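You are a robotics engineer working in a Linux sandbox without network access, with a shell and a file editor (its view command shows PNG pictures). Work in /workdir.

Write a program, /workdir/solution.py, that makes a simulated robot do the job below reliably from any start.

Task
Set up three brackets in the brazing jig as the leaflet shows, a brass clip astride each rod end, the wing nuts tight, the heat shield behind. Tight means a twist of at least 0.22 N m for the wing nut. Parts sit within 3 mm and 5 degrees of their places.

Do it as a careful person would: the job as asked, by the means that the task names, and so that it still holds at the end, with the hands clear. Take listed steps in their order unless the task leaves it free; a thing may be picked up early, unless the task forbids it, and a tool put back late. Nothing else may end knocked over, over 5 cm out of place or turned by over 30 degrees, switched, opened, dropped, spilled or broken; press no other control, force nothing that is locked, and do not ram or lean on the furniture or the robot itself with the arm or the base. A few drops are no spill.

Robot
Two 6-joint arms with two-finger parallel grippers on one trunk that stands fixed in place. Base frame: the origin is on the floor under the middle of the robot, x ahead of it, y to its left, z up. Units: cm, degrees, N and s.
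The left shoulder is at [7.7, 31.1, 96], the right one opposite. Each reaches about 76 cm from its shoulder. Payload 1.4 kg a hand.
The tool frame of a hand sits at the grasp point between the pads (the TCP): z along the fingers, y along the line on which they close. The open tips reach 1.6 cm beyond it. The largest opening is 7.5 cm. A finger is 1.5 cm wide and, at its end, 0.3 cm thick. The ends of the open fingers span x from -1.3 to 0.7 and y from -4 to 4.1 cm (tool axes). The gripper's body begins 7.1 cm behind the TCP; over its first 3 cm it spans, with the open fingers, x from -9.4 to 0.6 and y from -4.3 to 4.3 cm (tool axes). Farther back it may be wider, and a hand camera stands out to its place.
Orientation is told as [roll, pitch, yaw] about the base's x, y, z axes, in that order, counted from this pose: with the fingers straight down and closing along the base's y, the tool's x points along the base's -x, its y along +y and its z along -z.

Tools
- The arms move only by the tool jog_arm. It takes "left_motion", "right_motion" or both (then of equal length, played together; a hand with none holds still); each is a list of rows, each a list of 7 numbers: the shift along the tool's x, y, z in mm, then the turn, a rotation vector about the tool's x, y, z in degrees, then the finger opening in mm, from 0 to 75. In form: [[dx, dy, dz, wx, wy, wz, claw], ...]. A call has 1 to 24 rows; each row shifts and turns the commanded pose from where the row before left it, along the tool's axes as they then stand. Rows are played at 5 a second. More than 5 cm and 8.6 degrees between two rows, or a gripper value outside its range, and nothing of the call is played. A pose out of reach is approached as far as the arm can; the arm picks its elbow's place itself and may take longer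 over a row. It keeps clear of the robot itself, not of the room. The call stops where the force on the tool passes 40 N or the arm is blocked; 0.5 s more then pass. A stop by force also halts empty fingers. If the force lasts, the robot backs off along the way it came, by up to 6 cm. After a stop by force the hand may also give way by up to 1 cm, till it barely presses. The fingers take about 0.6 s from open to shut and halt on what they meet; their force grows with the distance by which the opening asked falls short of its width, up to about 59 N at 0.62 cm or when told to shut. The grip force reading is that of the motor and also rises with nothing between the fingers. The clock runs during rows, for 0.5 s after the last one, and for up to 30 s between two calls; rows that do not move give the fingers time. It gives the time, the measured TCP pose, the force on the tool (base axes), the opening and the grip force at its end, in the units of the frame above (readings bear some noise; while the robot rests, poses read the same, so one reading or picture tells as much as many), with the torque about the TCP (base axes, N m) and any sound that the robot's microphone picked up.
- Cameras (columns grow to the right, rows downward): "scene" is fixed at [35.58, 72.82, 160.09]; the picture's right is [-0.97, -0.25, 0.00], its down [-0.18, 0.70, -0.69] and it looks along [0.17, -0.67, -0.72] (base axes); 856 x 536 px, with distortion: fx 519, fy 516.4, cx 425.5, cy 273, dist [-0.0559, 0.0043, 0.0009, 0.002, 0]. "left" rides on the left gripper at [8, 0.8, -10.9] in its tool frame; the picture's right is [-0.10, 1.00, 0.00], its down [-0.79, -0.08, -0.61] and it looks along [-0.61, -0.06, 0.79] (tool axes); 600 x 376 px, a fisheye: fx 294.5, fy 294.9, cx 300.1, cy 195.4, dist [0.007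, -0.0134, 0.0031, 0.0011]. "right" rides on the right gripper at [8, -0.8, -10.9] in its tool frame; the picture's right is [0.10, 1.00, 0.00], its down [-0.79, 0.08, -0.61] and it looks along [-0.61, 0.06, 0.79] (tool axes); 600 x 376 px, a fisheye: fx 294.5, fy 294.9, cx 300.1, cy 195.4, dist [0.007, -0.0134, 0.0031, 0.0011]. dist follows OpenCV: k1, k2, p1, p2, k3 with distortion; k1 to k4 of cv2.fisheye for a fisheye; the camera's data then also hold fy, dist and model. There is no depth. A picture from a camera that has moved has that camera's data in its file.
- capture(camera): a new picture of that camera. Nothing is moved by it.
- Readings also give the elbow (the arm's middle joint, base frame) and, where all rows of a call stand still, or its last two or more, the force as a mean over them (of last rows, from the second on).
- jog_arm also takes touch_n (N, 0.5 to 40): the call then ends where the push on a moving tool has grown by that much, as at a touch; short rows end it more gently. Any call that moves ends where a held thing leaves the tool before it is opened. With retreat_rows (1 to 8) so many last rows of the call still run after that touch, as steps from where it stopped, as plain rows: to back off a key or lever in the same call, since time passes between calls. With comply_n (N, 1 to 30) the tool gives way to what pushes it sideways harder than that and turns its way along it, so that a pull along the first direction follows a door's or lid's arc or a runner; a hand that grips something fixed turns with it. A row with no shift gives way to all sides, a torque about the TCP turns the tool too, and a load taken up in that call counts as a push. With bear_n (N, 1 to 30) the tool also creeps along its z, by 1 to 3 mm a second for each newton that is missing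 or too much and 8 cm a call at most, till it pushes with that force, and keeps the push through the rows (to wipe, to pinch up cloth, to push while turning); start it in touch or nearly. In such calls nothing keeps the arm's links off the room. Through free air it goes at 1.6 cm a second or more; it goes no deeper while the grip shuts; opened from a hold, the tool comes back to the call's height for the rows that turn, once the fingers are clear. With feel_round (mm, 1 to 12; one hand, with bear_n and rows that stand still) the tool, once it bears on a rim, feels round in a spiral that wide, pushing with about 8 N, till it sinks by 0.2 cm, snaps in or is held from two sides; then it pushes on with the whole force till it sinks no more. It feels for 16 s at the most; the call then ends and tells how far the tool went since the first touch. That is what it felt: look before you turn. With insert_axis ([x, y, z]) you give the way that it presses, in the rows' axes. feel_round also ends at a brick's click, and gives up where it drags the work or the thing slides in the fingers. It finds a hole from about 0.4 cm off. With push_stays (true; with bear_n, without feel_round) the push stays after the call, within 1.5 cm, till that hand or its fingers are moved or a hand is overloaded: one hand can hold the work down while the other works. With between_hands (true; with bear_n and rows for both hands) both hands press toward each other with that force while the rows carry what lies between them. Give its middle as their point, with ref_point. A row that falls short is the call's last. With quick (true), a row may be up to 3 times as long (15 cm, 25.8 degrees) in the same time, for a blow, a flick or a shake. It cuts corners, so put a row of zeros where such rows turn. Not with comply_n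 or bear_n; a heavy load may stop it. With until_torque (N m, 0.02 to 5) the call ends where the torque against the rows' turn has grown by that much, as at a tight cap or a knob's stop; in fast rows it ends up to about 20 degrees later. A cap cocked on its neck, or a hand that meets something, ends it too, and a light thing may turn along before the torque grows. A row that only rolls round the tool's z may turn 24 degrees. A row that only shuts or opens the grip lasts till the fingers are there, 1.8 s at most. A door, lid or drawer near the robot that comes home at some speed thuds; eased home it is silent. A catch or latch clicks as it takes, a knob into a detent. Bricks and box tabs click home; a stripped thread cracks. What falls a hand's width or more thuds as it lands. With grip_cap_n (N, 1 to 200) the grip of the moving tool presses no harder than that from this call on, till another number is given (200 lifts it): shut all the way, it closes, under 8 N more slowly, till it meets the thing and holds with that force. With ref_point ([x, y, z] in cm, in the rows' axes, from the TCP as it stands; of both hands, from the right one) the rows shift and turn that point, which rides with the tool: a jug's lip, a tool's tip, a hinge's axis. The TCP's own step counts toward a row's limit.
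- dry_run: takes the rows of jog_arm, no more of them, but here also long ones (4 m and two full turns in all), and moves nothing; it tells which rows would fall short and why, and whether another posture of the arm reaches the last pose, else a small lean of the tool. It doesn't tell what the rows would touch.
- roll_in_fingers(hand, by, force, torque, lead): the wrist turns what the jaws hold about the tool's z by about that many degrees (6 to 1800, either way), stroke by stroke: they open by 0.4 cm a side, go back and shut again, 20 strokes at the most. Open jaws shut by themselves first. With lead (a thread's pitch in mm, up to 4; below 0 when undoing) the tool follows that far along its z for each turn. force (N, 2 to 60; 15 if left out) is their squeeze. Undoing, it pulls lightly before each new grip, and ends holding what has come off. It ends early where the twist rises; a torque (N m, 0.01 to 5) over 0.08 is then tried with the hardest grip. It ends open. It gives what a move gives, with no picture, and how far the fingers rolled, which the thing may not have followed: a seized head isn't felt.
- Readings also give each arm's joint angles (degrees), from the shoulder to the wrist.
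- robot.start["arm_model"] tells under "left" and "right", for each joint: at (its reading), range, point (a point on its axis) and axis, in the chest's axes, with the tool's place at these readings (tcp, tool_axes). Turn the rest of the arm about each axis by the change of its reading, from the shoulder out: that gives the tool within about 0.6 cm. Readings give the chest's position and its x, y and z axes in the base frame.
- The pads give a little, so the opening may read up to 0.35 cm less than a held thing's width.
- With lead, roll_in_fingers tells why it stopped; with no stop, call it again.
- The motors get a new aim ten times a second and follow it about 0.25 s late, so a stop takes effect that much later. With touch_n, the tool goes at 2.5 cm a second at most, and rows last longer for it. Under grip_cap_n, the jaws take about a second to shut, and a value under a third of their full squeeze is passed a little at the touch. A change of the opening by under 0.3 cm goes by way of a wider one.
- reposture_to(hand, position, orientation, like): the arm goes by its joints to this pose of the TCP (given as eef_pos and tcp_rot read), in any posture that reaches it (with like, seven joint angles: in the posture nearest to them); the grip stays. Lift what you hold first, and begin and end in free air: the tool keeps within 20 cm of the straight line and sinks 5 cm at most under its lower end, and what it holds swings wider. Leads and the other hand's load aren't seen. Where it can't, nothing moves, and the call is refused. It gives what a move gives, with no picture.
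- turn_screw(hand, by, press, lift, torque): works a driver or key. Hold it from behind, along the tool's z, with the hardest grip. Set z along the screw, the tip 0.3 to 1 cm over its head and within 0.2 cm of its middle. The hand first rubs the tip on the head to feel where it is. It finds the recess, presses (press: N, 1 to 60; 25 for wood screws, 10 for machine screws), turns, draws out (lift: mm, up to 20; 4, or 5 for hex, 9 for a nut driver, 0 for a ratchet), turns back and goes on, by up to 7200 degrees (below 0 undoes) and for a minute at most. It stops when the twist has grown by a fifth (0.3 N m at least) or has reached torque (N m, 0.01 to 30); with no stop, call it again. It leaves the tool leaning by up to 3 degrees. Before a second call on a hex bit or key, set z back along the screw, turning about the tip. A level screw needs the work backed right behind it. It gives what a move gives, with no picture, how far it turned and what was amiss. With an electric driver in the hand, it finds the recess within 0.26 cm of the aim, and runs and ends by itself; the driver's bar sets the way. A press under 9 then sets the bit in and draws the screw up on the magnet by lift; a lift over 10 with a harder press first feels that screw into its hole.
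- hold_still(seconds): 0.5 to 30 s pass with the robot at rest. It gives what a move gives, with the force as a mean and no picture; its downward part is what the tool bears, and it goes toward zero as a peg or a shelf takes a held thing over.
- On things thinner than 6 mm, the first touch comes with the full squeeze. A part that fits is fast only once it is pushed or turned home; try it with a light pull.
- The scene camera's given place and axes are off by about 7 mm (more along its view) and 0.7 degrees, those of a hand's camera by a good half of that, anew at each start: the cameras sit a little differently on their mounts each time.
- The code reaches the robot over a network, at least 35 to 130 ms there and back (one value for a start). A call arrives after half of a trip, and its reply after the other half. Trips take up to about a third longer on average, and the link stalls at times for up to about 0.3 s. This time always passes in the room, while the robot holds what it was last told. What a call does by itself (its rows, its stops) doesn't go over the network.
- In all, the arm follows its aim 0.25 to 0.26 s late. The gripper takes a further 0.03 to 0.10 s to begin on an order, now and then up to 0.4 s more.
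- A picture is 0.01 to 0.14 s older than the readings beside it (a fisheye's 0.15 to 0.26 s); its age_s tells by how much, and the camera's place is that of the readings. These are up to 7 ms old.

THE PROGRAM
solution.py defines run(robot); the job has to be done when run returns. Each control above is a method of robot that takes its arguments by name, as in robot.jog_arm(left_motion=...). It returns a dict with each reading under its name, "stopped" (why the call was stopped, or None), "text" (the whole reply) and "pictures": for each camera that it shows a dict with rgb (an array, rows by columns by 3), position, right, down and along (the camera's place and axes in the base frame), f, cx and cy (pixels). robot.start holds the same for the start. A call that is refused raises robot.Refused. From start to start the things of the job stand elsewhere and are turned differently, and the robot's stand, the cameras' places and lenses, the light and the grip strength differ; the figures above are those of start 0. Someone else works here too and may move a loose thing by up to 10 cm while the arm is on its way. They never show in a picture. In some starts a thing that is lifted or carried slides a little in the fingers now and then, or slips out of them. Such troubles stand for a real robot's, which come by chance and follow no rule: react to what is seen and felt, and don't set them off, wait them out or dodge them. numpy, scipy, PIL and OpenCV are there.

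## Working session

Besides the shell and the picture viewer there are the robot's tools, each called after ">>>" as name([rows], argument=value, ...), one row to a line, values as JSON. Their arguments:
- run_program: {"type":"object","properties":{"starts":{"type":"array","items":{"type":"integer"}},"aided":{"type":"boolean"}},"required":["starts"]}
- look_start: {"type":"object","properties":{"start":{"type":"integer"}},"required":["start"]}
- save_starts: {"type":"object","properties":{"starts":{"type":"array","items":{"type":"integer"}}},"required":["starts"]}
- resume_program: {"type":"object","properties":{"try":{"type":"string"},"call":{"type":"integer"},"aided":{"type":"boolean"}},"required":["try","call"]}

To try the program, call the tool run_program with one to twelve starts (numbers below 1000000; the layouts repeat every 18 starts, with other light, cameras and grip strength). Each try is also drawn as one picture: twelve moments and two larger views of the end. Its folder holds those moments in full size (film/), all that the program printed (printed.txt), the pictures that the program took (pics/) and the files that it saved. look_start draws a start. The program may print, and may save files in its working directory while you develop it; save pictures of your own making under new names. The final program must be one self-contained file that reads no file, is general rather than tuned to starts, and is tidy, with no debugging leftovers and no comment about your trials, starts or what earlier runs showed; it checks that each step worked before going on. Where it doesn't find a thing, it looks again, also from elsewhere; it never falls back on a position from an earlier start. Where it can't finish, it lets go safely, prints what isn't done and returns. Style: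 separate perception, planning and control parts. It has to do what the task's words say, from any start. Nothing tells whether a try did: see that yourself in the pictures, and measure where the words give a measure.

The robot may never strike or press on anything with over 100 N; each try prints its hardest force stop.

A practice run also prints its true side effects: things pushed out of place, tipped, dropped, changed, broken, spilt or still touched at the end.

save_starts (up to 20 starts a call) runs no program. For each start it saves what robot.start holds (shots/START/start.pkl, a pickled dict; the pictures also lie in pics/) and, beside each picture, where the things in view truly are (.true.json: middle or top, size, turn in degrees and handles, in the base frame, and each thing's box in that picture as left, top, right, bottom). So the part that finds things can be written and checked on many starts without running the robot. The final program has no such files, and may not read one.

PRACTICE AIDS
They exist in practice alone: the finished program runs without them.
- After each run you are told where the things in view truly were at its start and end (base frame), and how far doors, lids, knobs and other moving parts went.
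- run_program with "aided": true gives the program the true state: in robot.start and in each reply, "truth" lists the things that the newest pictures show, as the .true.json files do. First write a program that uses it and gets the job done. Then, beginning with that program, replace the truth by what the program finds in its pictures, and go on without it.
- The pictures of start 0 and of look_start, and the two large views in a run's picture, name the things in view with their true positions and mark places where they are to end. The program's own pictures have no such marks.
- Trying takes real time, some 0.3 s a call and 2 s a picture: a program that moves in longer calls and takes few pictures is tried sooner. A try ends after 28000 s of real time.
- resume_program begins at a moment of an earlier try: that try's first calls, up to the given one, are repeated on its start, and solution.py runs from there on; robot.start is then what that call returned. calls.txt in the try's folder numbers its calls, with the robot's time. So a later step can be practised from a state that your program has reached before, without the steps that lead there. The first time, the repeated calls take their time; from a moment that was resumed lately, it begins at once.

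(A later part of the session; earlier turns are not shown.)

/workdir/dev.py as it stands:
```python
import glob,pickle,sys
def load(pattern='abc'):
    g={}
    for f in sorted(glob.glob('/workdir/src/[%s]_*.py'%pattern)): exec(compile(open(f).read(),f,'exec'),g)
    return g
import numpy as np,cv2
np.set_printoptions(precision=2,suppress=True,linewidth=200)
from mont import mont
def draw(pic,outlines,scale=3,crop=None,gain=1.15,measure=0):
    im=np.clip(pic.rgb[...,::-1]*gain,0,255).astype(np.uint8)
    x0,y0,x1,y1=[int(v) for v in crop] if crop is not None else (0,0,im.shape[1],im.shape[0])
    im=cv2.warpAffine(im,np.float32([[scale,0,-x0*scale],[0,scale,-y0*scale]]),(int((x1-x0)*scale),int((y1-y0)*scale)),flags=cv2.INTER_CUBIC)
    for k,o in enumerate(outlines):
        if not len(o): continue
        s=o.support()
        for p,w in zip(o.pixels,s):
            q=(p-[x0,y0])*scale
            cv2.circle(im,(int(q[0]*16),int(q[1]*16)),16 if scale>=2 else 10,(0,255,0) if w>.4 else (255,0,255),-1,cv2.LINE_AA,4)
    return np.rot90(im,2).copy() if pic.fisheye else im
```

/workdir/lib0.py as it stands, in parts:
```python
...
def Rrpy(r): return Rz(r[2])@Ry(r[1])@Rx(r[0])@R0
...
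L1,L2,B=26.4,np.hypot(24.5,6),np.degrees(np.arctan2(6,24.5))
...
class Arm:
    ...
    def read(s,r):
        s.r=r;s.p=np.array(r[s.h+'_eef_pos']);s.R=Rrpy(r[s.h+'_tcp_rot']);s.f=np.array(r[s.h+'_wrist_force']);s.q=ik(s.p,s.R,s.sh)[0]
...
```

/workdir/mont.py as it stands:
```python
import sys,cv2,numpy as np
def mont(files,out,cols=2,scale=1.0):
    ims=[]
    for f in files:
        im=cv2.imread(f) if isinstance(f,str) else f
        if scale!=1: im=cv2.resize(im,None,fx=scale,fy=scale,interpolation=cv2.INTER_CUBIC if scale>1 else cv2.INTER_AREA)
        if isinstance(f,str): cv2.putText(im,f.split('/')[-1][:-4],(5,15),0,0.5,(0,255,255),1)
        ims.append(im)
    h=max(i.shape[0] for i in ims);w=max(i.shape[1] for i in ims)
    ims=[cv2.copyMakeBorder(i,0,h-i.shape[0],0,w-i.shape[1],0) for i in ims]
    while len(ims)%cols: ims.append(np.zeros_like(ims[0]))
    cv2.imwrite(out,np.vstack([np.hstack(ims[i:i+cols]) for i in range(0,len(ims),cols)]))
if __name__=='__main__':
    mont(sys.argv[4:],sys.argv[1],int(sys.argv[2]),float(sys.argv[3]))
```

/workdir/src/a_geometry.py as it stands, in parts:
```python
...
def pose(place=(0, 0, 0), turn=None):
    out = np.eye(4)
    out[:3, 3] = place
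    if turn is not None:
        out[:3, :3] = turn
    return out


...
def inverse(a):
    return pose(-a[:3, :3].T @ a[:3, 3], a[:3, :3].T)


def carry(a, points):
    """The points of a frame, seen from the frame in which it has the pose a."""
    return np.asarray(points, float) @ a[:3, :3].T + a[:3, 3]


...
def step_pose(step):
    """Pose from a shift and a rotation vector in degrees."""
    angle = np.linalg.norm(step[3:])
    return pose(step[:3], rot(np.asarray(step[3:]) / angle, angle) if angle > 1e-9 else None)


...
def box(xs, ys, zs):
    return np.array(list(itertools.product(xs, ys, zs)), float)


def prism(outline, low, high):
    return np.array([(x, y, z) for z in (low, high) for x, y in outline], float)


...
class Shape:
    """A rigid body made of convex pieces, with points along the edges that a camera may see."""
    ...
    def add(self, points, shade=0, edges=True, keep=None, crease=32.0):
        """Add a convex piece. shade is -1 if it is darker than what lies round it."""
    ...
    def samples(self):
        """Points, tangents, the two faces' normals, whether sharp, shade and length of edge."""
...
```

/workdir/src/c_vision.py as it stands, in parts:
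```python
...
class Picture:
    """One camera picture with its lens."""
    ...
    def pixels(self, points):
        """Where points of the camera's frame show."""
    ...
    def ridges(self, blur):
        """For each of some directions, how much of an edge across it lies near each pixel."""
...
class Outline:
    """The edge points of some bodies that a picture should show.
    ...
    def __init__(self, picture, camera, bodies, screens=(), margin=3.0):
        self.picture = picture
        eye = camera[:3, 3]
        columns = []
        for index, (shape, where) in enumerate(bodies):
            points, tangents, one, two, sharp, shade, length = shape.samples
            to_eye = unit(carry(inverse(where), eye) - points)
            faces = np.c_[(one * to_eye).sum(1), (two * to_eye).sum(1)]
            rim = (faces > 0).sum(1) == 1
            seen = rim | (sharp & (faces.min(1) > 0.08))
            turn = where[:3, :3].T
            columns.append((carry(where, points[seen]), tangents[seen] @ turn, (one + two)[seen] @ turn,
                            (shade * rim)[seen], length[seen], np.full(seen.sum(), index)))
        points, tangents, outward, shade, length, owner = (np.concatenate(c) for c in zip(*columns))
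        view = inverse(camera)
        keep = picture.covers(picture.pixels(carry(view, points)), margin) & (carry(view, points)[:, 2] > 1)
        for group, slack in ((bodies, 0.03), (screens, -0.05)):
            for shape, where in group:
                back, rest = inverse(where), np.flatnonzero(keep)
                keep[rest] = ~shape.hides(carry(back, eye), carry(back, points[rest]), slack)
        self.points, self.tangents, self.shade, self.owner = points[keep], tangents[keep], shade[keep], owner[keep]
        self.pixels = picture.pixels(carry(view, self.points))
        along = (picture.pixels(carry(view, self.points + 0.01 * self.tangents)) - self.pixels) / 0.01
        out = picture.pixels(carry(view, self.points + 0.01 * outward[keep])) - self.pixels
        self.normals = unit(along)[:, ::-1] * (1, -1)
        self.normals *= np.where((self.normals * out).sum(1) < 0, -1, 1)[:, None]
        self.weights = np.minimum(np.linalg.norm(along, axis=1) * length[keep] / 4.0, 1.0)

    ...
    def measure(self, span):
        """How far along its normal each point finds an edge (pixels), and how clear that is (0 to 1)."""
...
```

View /workdir/v/a.png

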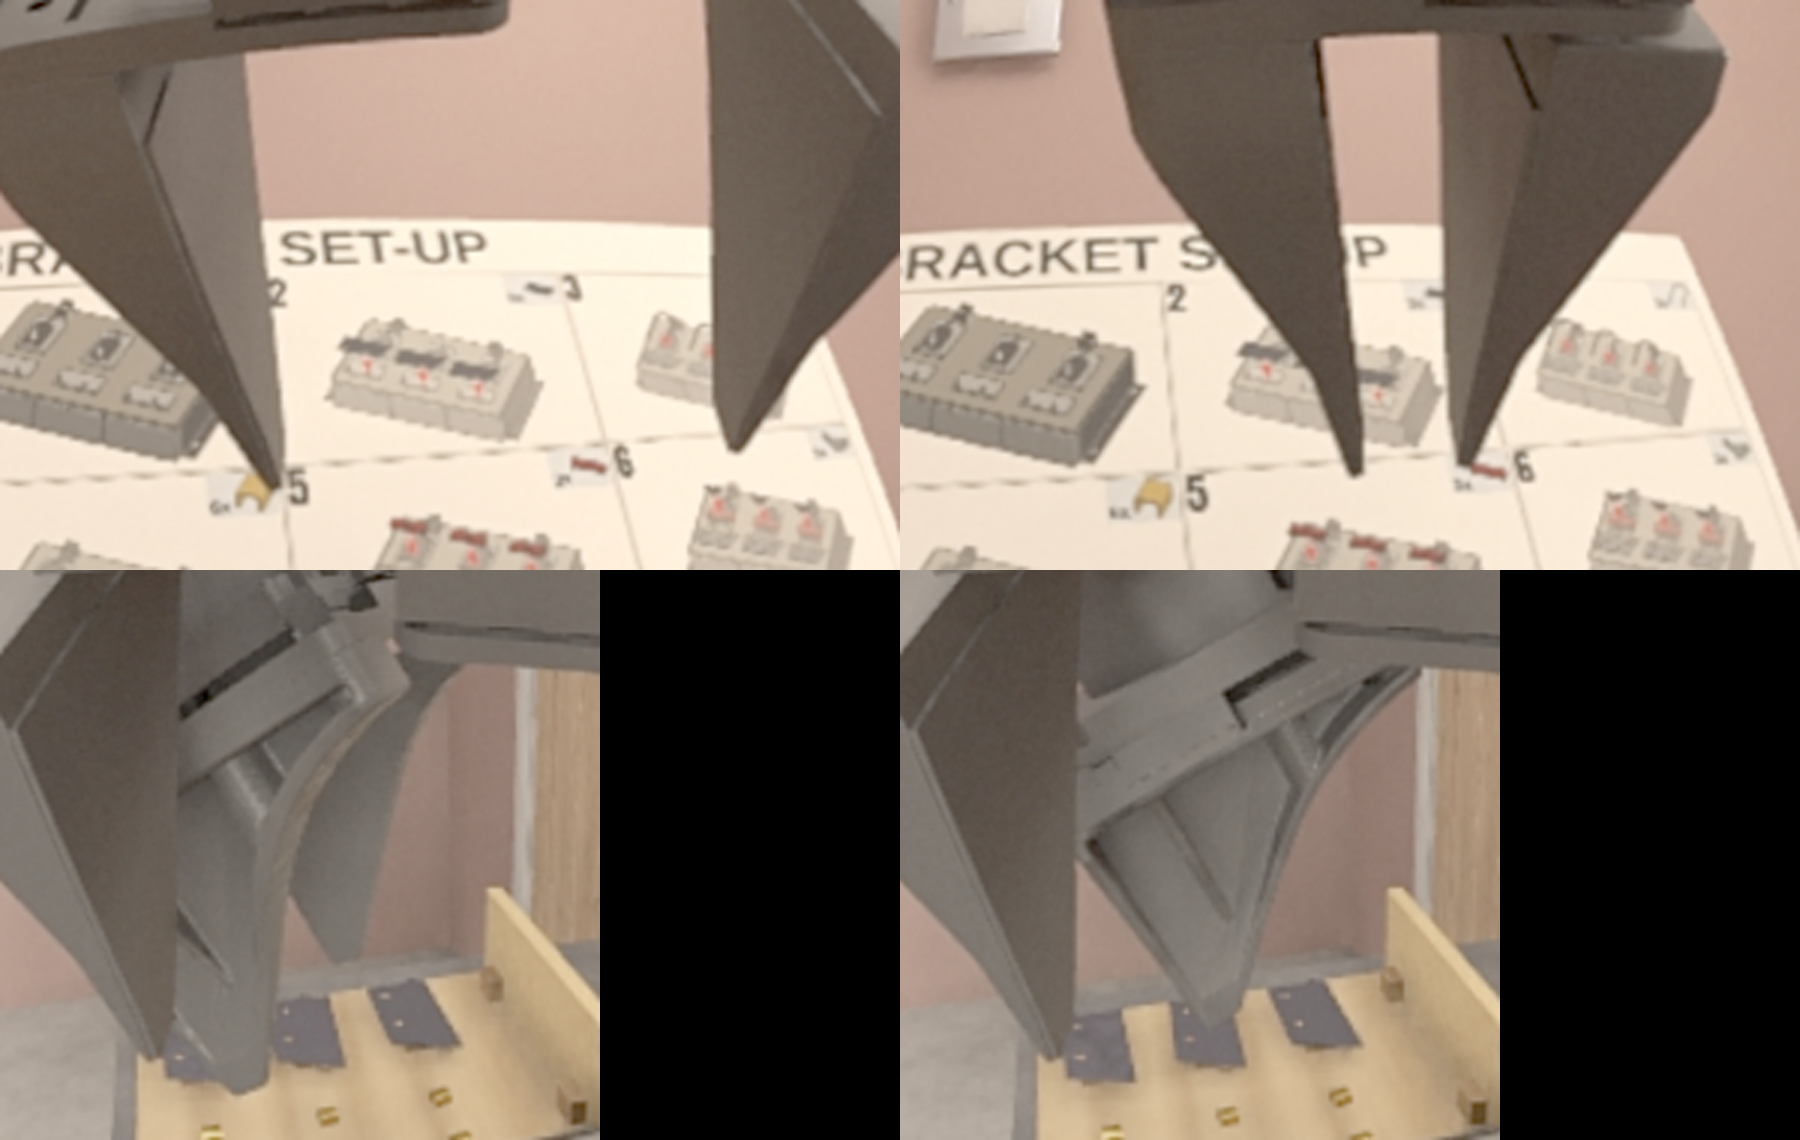

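```bash
cd /workdir && cat > anyfit.py <<'E'
from dev import *
globals().update(load('ac'))
from scipy.spatial import cKDTree
def proj(pic,cam,bodies):
    out=[]
    for s,w in bodies:
        T=inverse(cam)@w;out.append((carry(T,s.samples[0]),s.samples[1]@T[:3,:3].T))
    return np.concatenate([o[0] for o in out]),np.concatenate([o[1] for o in out])
def fitany(build,G,free,spans=(6,4,3,2,2),prior=1.0,verbose=True,sig=None):
    """build(G)->list of (pic,cam,bodies,screens,maskfn)"""
    G0=dict(G);sig=sig or {}
    for span in spans:
        V=build(G);M=[]
        for pic,cam,bodies,screens,mask in V:
            o=Outline(pic,cam,bodies,screens)
            if not len(o): M.append(None);continue
            off,cl=o.measure(span);w=o.weights*cl/(1+(off/(.3*span))**2)**2
            if mask is not None: w=w*~mask(o.pixels)
            M.append((o,off,w,carry(inverse(cam),o.points),o.tangents@cam[:3,:3]))
        cols=[]
        for n in free:
            g=dict(G);g[n]+=.002;col=[]
            for m,(pic,cam,bodies,_,_),(_,cam0,bodies0,_,_) in zip(M,build(g),V):
                if m is None: continue
                o,off,w,P,T=m
                P1,T1=proj(pic,cam,bodies);i=cKDTree(np.c_[P1,np.abs(T1)*.3]).query(np.c_[P,np.abs(T)*.3])[1]
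                d=P1[i]-P;d-=T1[i]*(d*T1[i]).sum(1)[:,None];d[np.linalg.norm(d,axis=1)>.015]=0
                col.append(((pic.pixels(P+d)-pic.pixels(P))*o.normals).sum(1)/.002)
            cols.append(np.concatenate(col))
        J=np.array(cols).T;off=np.concatenate([m[1] for m in M if m]);w=np.concatenate([m[2] for m in M if m])
        pr=np.array([prior/sig.get(k,1)**2 for k in free])
        H=J.T@(J*w[:,None])+np.diag(pr);x=np.linalg.solve(H,J.T@(w*off)+pr*np.array([G0[k]-G[k] for k in free]))
        for k,d in zip(free,x): G[k]+=d
    sd=np.sqrt(np.diag(np.linalg.inv(H)))*.5
    if verbose:
        print('rms',np.array([np.sqrt((m[2]*m[1]**2).sum()/(m[2].sum()+1e-9)) for m in M if m]))
        print(' '.join('%s=%.2f(%.2f)'%(k,G[k],s) for k,s in zip(free,sd)))
def P6(G,n): return step_pose(np.array([G.get(n+str(i),0.) for i in range(6)]))
def N6(n,idx=range(6)): return [n+str(i) for i in idx]
def Z6(G,n):
    for k in N6(n): G.setdefault(k,0.)
def tool_of(p,R): return pose(p,R)
E
cat > fing.py <<'E'
from anyfit import *
LOG=pickle.load(open('runs/005_start8/log.pkl','rb'));D={l[0]:l for l in LOG}
LOG3=pickle.load(open('runs/005_start3/log.pkl','rb'));D3={l[0]:l for l in LOG3}
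G=dict(zt=1.6,a0=-.6,b0=.45,t0=.12,z1=-.6,a1=-1.8,b1=.6,t1=.7,z2=-4.3,a2=-3.9,b2=.7,t2=2.7,s1=0,s2=0,yo=0.)
def finger(g,s):
    g=type('g',(),g);f=Shape(.2);o=g.yo
    L0=box((g.a0,g.b0),(s*o,s*(o+g.t0)),(g.zt,));L1=np.array([(g.a1,s*o,g.z1),(g.b1,s*o,g.z1),(g.b1,s*g.t1,g.z1),(g.a1*.5,s*g.t1*.6,g.z1)]);L2=np.array([(g.a2,s*o,g.z2),(g.b2,s*o,g.z2),(g.b2,s*g.t2,g.z2),(g.a2*.5,s*g.t2*.5,g.z2)])
    keep=lambda a,b:abs(a[2]-b[2])>.01 or a[2]>1
    f.add(np.r_[L0,L1],shade=-1,keep=keep,crease=170);f.add(np.r_[L1,L2],shade=-1,keep=keep,crease=170)
    return f
views=[]
for n,DD in(('8',D),('3',D3)):
  for h in('left','right'):
    Z6(G,h+n)
    for w in(75,55,35,15):
        l=DD['fing%s%d'%(h,w)];pic=Picture(l[2]);views.append((pic,inverse(pose(l[3],l[4]))@pic.told,h+n,l[6]))
print(views[0][1],views[4][1],views[8][1],views[12][1])
def build(g):
    F={s:finger(g,s) for s in(1,-1)}
    return [(pic,P6(g,n)@m,[(F[s],pose((0,s*w/2,0))) for s in(1,-1)],(),None) for pic,m,n,w in views]
if __name__=='__main__':
    mts=[k for n in('left8','right8','left3','right3') for k in N6(n)]
    sig={k:.3 for k in mts}
    fitany(build,G,mts,(12,10,8,6),sig=sig)
    fitany(build,G,mts+'a0 b0 t0 z1 a1 b1 t1 a2 b2 t2 yo'.split(),(8,6,5,4,3,3,2,2),sig=sig)
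    pickle.dump(G,open('fing.pkl','wb'))
    V=build(G);mont([draw(V[i][0],[Outline(*V[i][:4])],3,(160,130,460,320)) for i in(0,3,4,6,8,14)],'v/a.png',2)
E
time python fing.py
```

```text
[[ -0.1   -0.79  -0.61   7.99]
 [  1.    -0.08  -0.06   0.75]
 [ -0.    -0.61   0.79 -10.99]
 [  0.     0.     0.     1.  ]] [[  0.1   -0.79  -0.61   7.9 ]
 [  1.     0.08   0.06  -0.8 ]
 [ -0.    -0.61   0.79 -10.99]
 [  0.     0.     0.     1.  ]] [[ -0.1   -0.79  -0.61   8.  ]
 [  1.    -0.08  -0.06   0.82]
 [  0.    -0.61   0.79 -10.93]
 [  0.     0.     0.     1.  ]] [[  0.1   -0.79  -0.61   7.95]
 [  1.     0.08   0.06  -0.75]
 [  0.    -0.61   0.79 -11.01]
 [  0.     0.     0.     1.  ]]
rms [1.06 1.55 1.33 1.61 1.06 0.68 0.76 0.88 1.1  0.71 0.66 1.05 0.99 0.71 0.76 1.15]
left80=-0.31(0.01) left81=0.13(0.01) left82=0.81(0.02) left83=-0.85(0.10) left84=0.30(0.12) left85=0.51(0.12) right80=0.18(0.01) right81=-0.10(0.00) right82=-0.23(0.01) right83=0.56(0.06) right84=-1.18(0.12) right85=0.13(0.07) left30=0.45(0.01) left31=0.11(0.01) left32=-0.53(0.02) left33=-0.57(0.08) left34=-0.52(0.12) left35=0.26(0.11) right30=0.13(0.01) right31=0.01(0.00) right32=-0.07(0.01) right33=0.14(0.08) right34=-1.51(0.12) right35=0.01(0.10)
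rms [0.23 0.65 0.56 0.64 0.27 0.24 0.33 0.33 0.32 0.27 0.34 0.29 0.3  0.25 0.32 0.31]
left80=-0.30(0.07) left81=0.21(0.01) left82=0.98(0.03) left83=-1.18(0.10) left84=0.31(0.14) left85=0.71(0.12) right80=0.21(0.07) right81=-0.11(0.00) right82=-0.22(0.02) right83=0.25(0.07) right84=-1.22(0.13) right85=0.02(0.07) left30=0.59(0.07) left31=0.11(0.00) left32=-0.39(0.02) left33=-0.46(0.07) left34=-0.50(0.13) left35=-0.13(0.07) right30=0.12(0.07) right31=0.00(0.00) right32=-0.12(0.02) right33=-0.10(0.08) right34=-1.52(0.13) right35=0.26(0.09) a0=-0.75(0.07) b0=0.55(0.07) t0=0.24(0.01) z1=-1.48(0.04) a1=-2.73(0.08) b1=0.72(0.07) t1=0.78(0.01) a2=-4.32(0.08) b2=-0.01(0.16) t2=3.53(0.17) yo=0.05(0.00)
real	0m5.573s
user	0m6.271s
sys	0m0.564s
```

View /workdir/v/a.png

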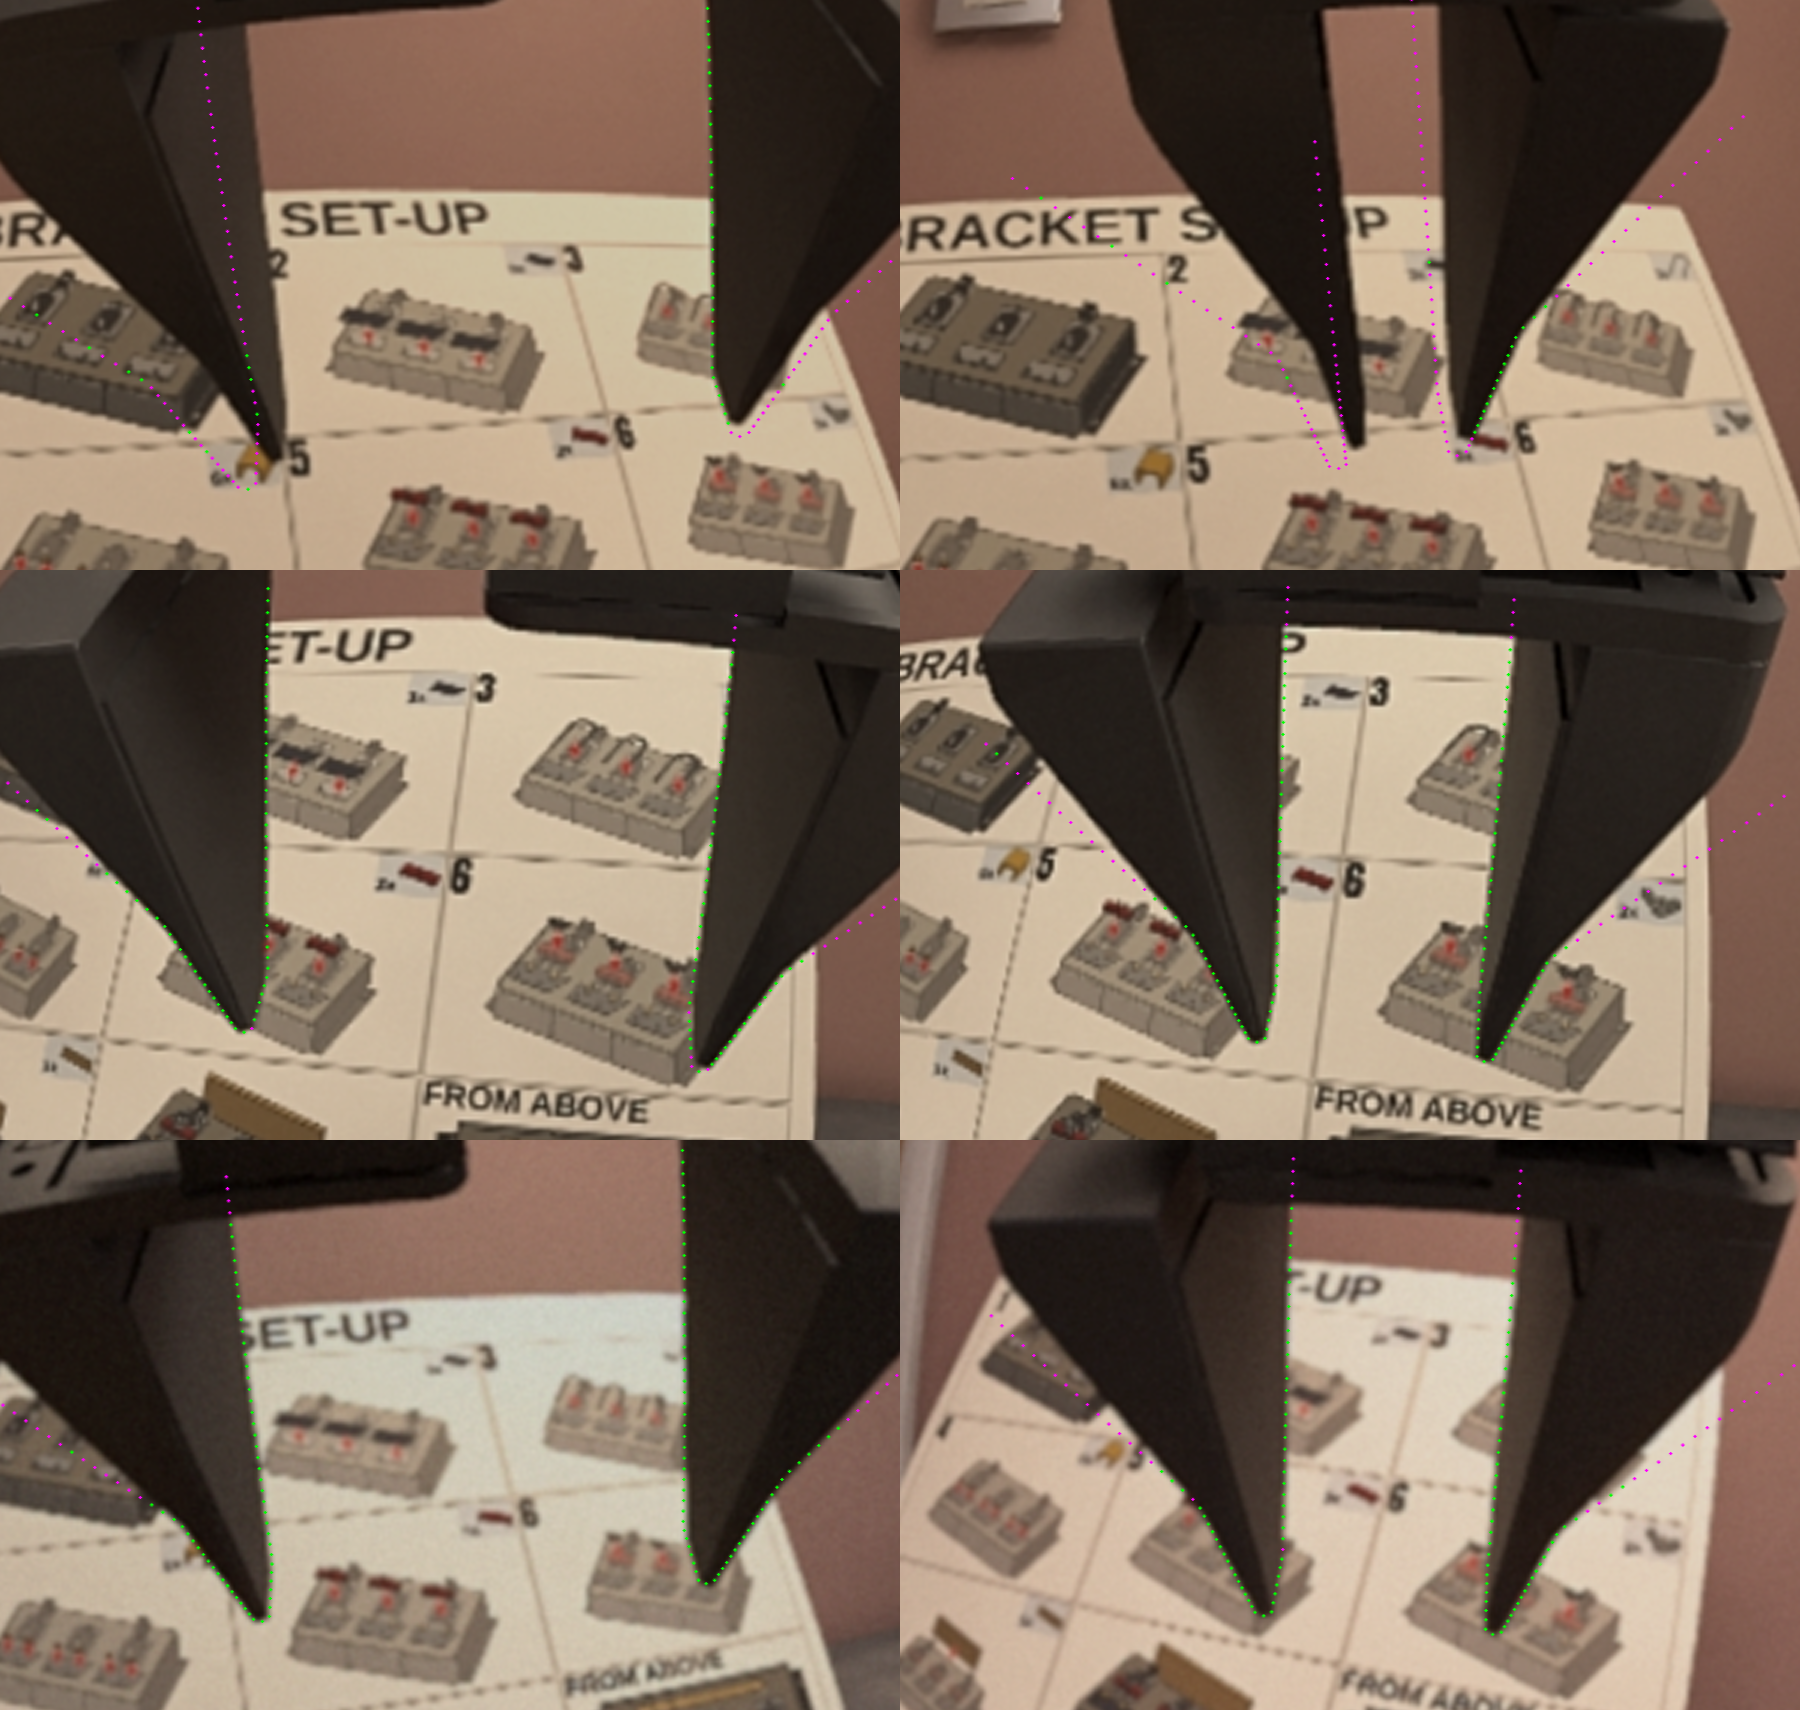

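```bash
cd /workdir && python - <<'E'
s=open('src/c_vision.py').read()
s=s.replace("        self.picture = picture\n        eye","        self.picture, self.view = picture, inverse(camera)\n        eye")
s=s.replace("        view = inverse(camera)\n","        view = self.view\n")
s+='''
    def search(self, shifts, blur, most=160):
        """How well the picture's edges match the outline after each of the shifts (0 to about 1)."""
        picture = self.picture
        if len(self) < 4:
            return np.zeros(len(shifts))
        share = np.cumsum(self.weights) / self.weights.sum()
        count = min(most, len(self))
        chosen = np.searchsorted(share, (np.arange(count) + 0.5) / count)
        angles = np.arctan2(self.normals[chosen, 1], self.normals[chosen, 0])
        layers = np.round(angles / math.pi * picture.DIRECTIONS).astype(int) % picture.DIRECTIONS
        points = carry(self.view, self.points[chosen]).astype(np.float32)
        maps, scores = picture.ridges(blur), []
        for part in np.array_split((shifts @ self.view[:3, :3].T).astype(np.float32), 1 + len(shifts) // 2000):
            spots = np.clip(np.rint(picture.pixels(points + part[:, None])), 0, picture.size - 1).astype(int)
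            scores.append(maps[layers, spots[..., 1], spots[..., 0]].mean(1))
        return np.concatenate(scores)
'''
open('src/c_vision.py','w').write(s)
s=open('src/a_geometry.py').read()
s=s.replace('''def prism(''','''def grid(spans, step):
    """Shifts that fill a box with the given half widths."""
    return box(*(np.arange(-round(span / step), round(span / step) + 1) * step for span in spans))


def prism(''')
open('src/a_geometry.py','w').write(s)
E
cat > fing.py <<'E'
from anyfit import *
LOG=pickle.load(open('runs/005_start8/log.pkl','rb'));D={l[0]:l for l in LOG}
LOG3=pickle.load(open('runs/005_start3/log.pkl','rb'));D3={l[0]:l for l in LOG3}
G=dict(zt=1.6,a0=-.7,b0=.55,t0=.2,z1=-1.2,a1=-2.5,b1=.7,t1=.72,z2=-4.3,a2=-4.3,b2=.7,t2=2.0,yo=0.04,ao=0.)
def finger(g,s):
    g=type('g',(),g);f=Shape(.2);o=g.yo;a1=g.a0+(g.a2-g.a0)*(g.z1-g.zt)/(g.z2-g.zt)+g.ao
    L0=box((g.a0,g.b0),(s*o,s*(o+g.t0)),(g.zt,));L1=np.array([(a1,s*o,g.z1),(g.b1,s*o,g.z1),(g.b1,s*g.t1,g.z1),(a1*.5,s*g.t1*.6,g.z1)]);L2=np.array([(g.a2,s*o,g.z2),(g.b2,s*o,g.z2),(g.b2,s*g.t2,g.z2),(g.a2*.5,s*g.t2*.5,g.z2)])
    keep=lambda a,b:abs(a[2]-b[2])>.01 or a[2]>1
    f.add(np.r_[L0,L1],shade=-1,keep=keep,crease=170);f.add(np.r_[L1,L2],shade=-1,keep=keep,crease=170)
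    return f
views=[]
for n,DD in(('8',D),('3',D3)):
  for h in('left','right'):
    Z6(G,h+n)
    for w in(75,55,35,15):
        l=DD['fing%s%d'%(h,w)];pic=Picture(l[2]);views.append((pic,inverse(pose(l[3],l[4]))@pic.told,h+n,l[6]))
from lib0 import Rrpy
for s in range(18):
    st=pickle.load(open('shots/%d/start.pkl'%s,'rb'))
    if s in(3,8): continue
    for h in('left','right'):
        pic=Picture(st['pictures'][h]);Z6(G,h+'s%d_'%s);views.append((pic,inverse(pose(st[h+'_eef_pos'],Rrpy(st[h+'_tcp_rot'])))@pic.told,h+'s%d_'%s,st[h+'_gripper_width']))
def build(g,vs=None):
    F={s:finger(g,s) for s in(1,-1)}
    return [(pic,P6(g,n)@m,[(F[s],pose((0,s*w/2,0))) for s in(1,-1)],(),None) for pic,m,n,w in (vs or views[:16])]
if __name__=='__main__':
    S=grid((1.2,1.2,1.2),.08)
    for v in views:
        if v[3]>7:
            sc=Outline(*build(G,[v])[0][:4]).search(S,1.0);d=-S[sc.argmax()]
            for i in range(3): G[v[2]+str(i)]=d[i]
    mts=[k for n in('left8','right8','left3','right3') for k in N6(n)]
    sig={k:.1 if k[-1] in '345' else 1 for k in mts}
    fitany(build,G,mts+'a0 b0 t0 z1 b1 t1 a2 t2 yo ao'.split(),(8,6,5,4,3,3,2,2),sig=sig)
    out=[]
    for v in views[16:]:
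        fitany(lambda g:build(g,[v]),G,N6(v[2]),(4,3,2),verbose=False,sig={k:.3 for k in N6(v[2],(3,4,5))});out.append([G[k] for k in N6(v[2])])
    out=np.array(out);print(out);print(out.mean(0),np.median(out,0),out.std(0))
    pickle.dump(G,open('fing.pkl','wb'))
    V=build(G,views);mont([draw(V[i][0],[Outline(*V[i][:4])],2,(160,130,460,320)) for i in(0,3,4,6,8,14,16,21,30)],'v/a.png',3)
E
time python fing.py
```

```text
rms [0.33 0.28 0.26 0.29 0.3  0.27 0.32 0.24 0.28 0.26 0.31 0.28 0.31 0.27 0.3  0.33]
left80=0.53(0.02) left81=0.58(0.00) left82=0.21(0.02) left83=0.05(0.04) left84=0.02(0.05) left85=0.02(0.04) right80=0.23(0.02) right81=-0.12(0.00) right82=-0.20(0.02) right83=-0.11(0.04) right84=-0.05(0.05) right85=0.00(0.04) left30=0.58(0.02) left31=0.11(0.00) left32=-0.38(0.02) left33=-0.06(0.03) left34=0.03(0.05) left35=-0.04(0.04) right30=0.14(0.02) right31=-0.01(0.00) right32=-0.16(0.02) right33=-0.15(0.04) right34=-0.00(0.05) right35=0.10(0.04) a0=-0.79(0.03) b0=0.58(0.02) t0=0.24(0.01) z1=-1.29(0.03) b1=0.67(0.02) t1=0.77(0.01) a2=-4.54(0.03) t2=2.00(0.02) yo=0.06(0.00) ao=-0.08(0.03)
[[-0.15 -0.16 -0.06 -0.14 -0.2   0.13]
 [-0.08 -0.34 -0.27 -0.16 -0.1   0.02]
 [ 0.64 -0.19 -0.63 -0.26 -0.16  0.18]
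 [ 0.96  0.03 -0.27  0.04 -0.1  -0.09]
 [-0.39 -0.18  0.26 -0.12 -0.09  0.09]
 [-0.48 -0.16  0.11  0.   -0.06 -0.07]
 [ 0.15  0.02 -0.01 -0.37 -0.22  0.27]
 [-0.1  -0.12 -0.58 -0.02 -0.07 -0.03]
 [-0.01 -0.39  0.34  0.03 -0.13  0.02]
 [-0.36  0.22 -0.13 -0.12 -0.19 -0.02]
 [ 0.14  0.06 -0.25 -0.22 -0.15  0.15]
 [-0.26  0.13  0.37 -0.05 -0.14 -0.02]
 [ 0.38  0.46 -0.57  0.01 -0.19  0.05]
 [-0.13  0.09 -0.22  0.   -0.15 -0.08]
 [ 0.57  0.07 -0.58 -0.09 -0.13  0.13]
 [-0.08  0.15  0.02  0.08 -0.13 -0.15]
 [ 0.49  0.31 -0.86 -0.   -0.13  0.05]
 [-0.35 -0.08  0.34  0.09 -0.2  -0.14]
 [-0.4  -0.08  0.45 -0.32 -0.23  0.22]
 [ 0.18  0.08  0.81 -0.02 -0.05 -0.12]
 [ 0.23 -0.08 -0.28 -0.01 -0.19  0.09]
 [ 0.03  0.3   0.18 -0.17 -0.15  0.03]
 [-0.16  0.04  0.36  0.13 -0.26 -0.05]
 [ 0.41  0.1  -0.82 -0.17 -0.15  0.02]
 [ 0.47  0.34 -0.68 -0.05 -0.13  0.11]
 [-0.58  0.21  0.8  -0.16 -0.19  0.06]
 [-0.02  0.4  -0.17 -0.24 -0.12  0.2 ]
 [-0.4  -0.42 -0.1  -0.09 -0.08  0.01]
 [ 0.72  0.3  -0.69  0.04 -0.14  0.04]
 [ 0.13 -0.45  0.45 -0.04 -0.17 -0.07]
 [-0.74  0.31 -0.06 -0.16 -0.01  0.12]
 [ 0.34  0.11 -0.12 -0.03 -0.09 -0.09]]
[ 0.04  0.03 -0.09 -0.08 -0.14  0.03] [-0.01  0.07 -0.11 -0.05 -0.14  0.03] [0.4  0.24 0.44 0.12 0.05 0.11]
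real	0m31.372s
user	0m27.133s
sys	0m4.905s
```

View /workdir/v/a.png

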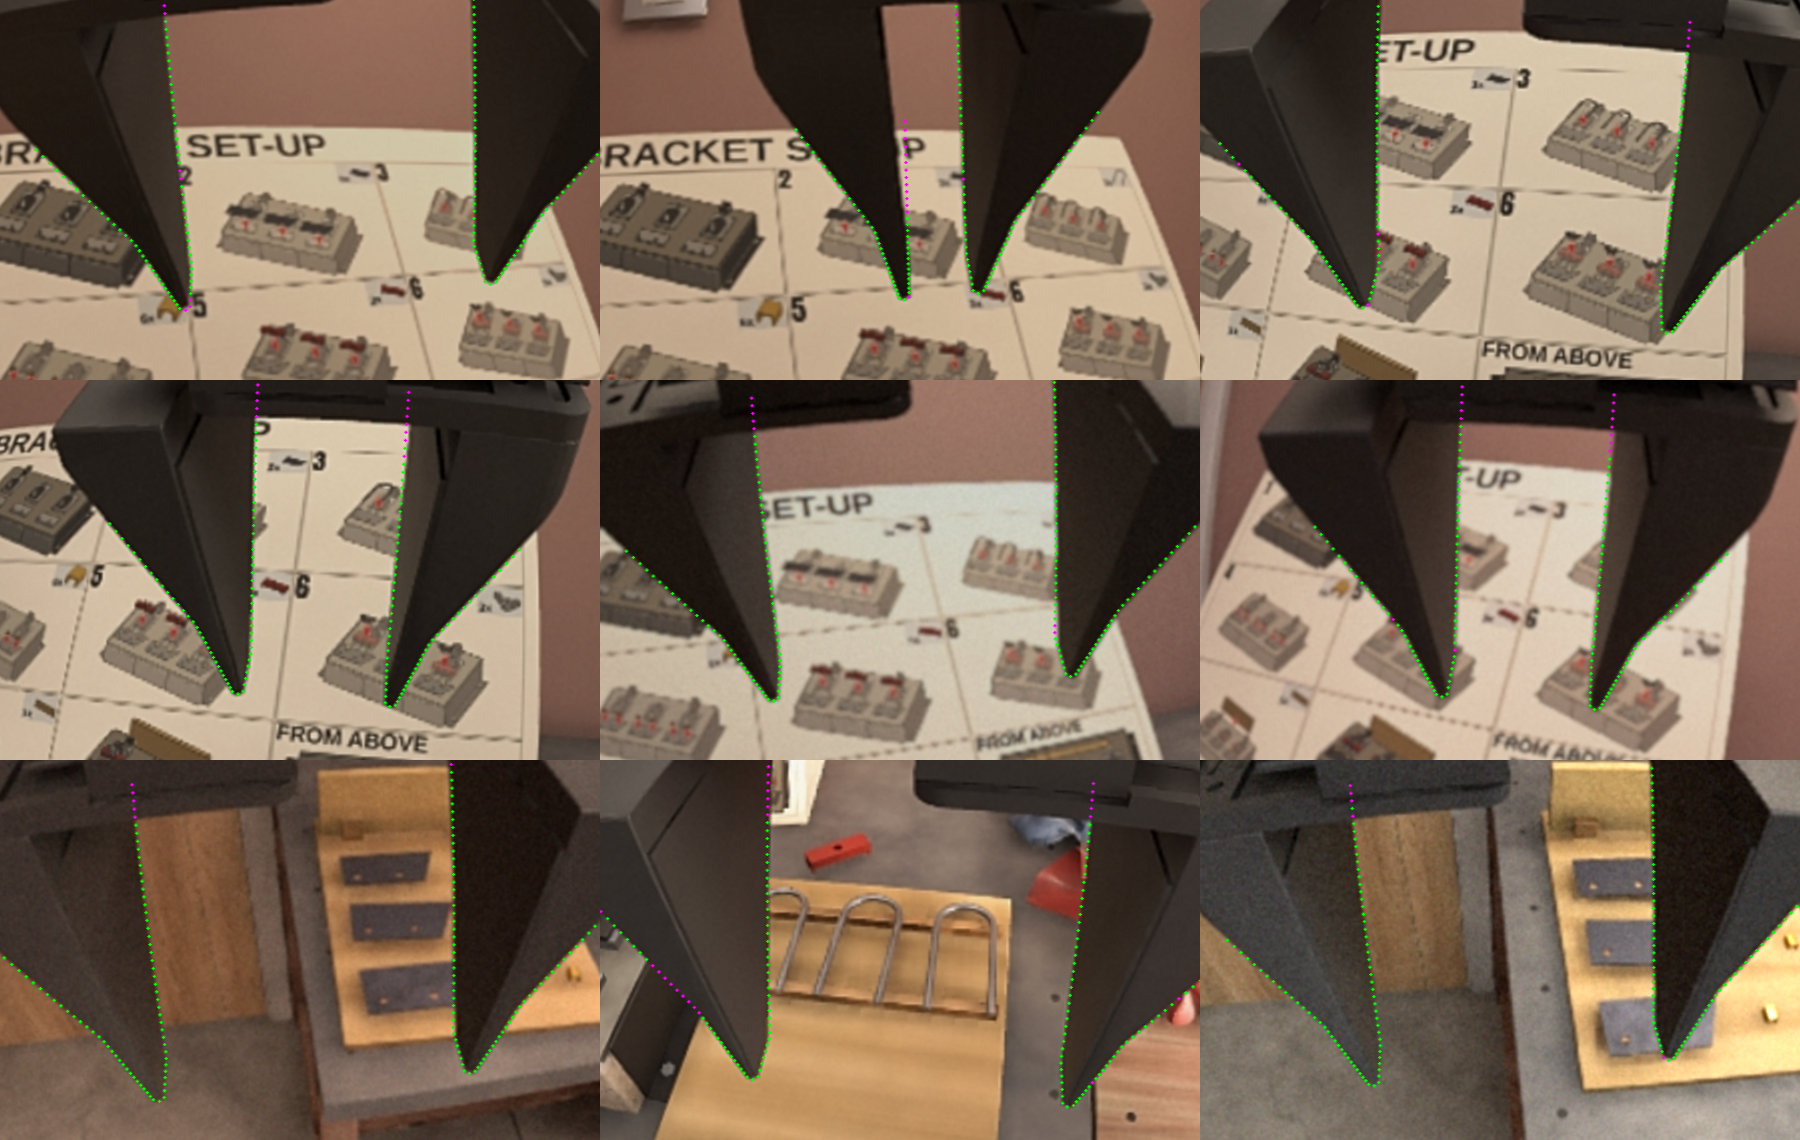

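```bash
cd /workdir && cat > t.py <<'E'
from dev import *
LOG=pickle.load(open('runs/005_start8/log.pkl','rb'));D={l[0]:l for l in LOG}
def im(k,crop=None,s=1,g=0.7):
    a=(255*(D[k][2]['rgb'][...,::-1]/255.)**g).astype(np.uint8)
    if crop: a=a[crop[1]:crop[3],crop[0]:crop[2]]
    return cv2.resize(np.rot90(a,2),None,fx=s,fy=s,interpolation=cv2.INTER_CUBIC)
print(list(D))
mont([im(k,(0,0,600,300),1.1) for k in D if k[:2] in('fo','lb','rb')],'v/a.png',3)
E
python t.py
```

```text
['fingleft75', 'fingleft55', 'fingleft35', 'fingleft15', 'fingleft0', 'calleft0', 'calleft1', 'calleft2', 'calleft3', 'calleft4', 'calleft5', 'calleft6', 'calleft7', 'calleft8', 'calleft9', 'calleft10', 'calleft11', 'calleft12', 'calleft13', 'calleft14', 'calleft15', 'fork0', 'fork1', 'fork2', 'lb0', 'lb1', 'lb2', 'lb3', 'lb4', 'lb5', 'lb6', 'fingright75', 'fingright55', 'fingright35', 'fingright15', 'fingright0', 'calright0', 'calright1', 'calright2', 'calright3', 'calright4', 'calright5', 'calright6', 'calright7', 'calright8', 'calright9', 'calright10', 'calright11', 'calright12', 'calright13', 'calright14', 'calright15', 'rb0', 'rb1', 'rb2', 'rb3', 'rb4', 'rb5', 'rb6', 'rb7', 'see0', 'see1', 'see2']
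```

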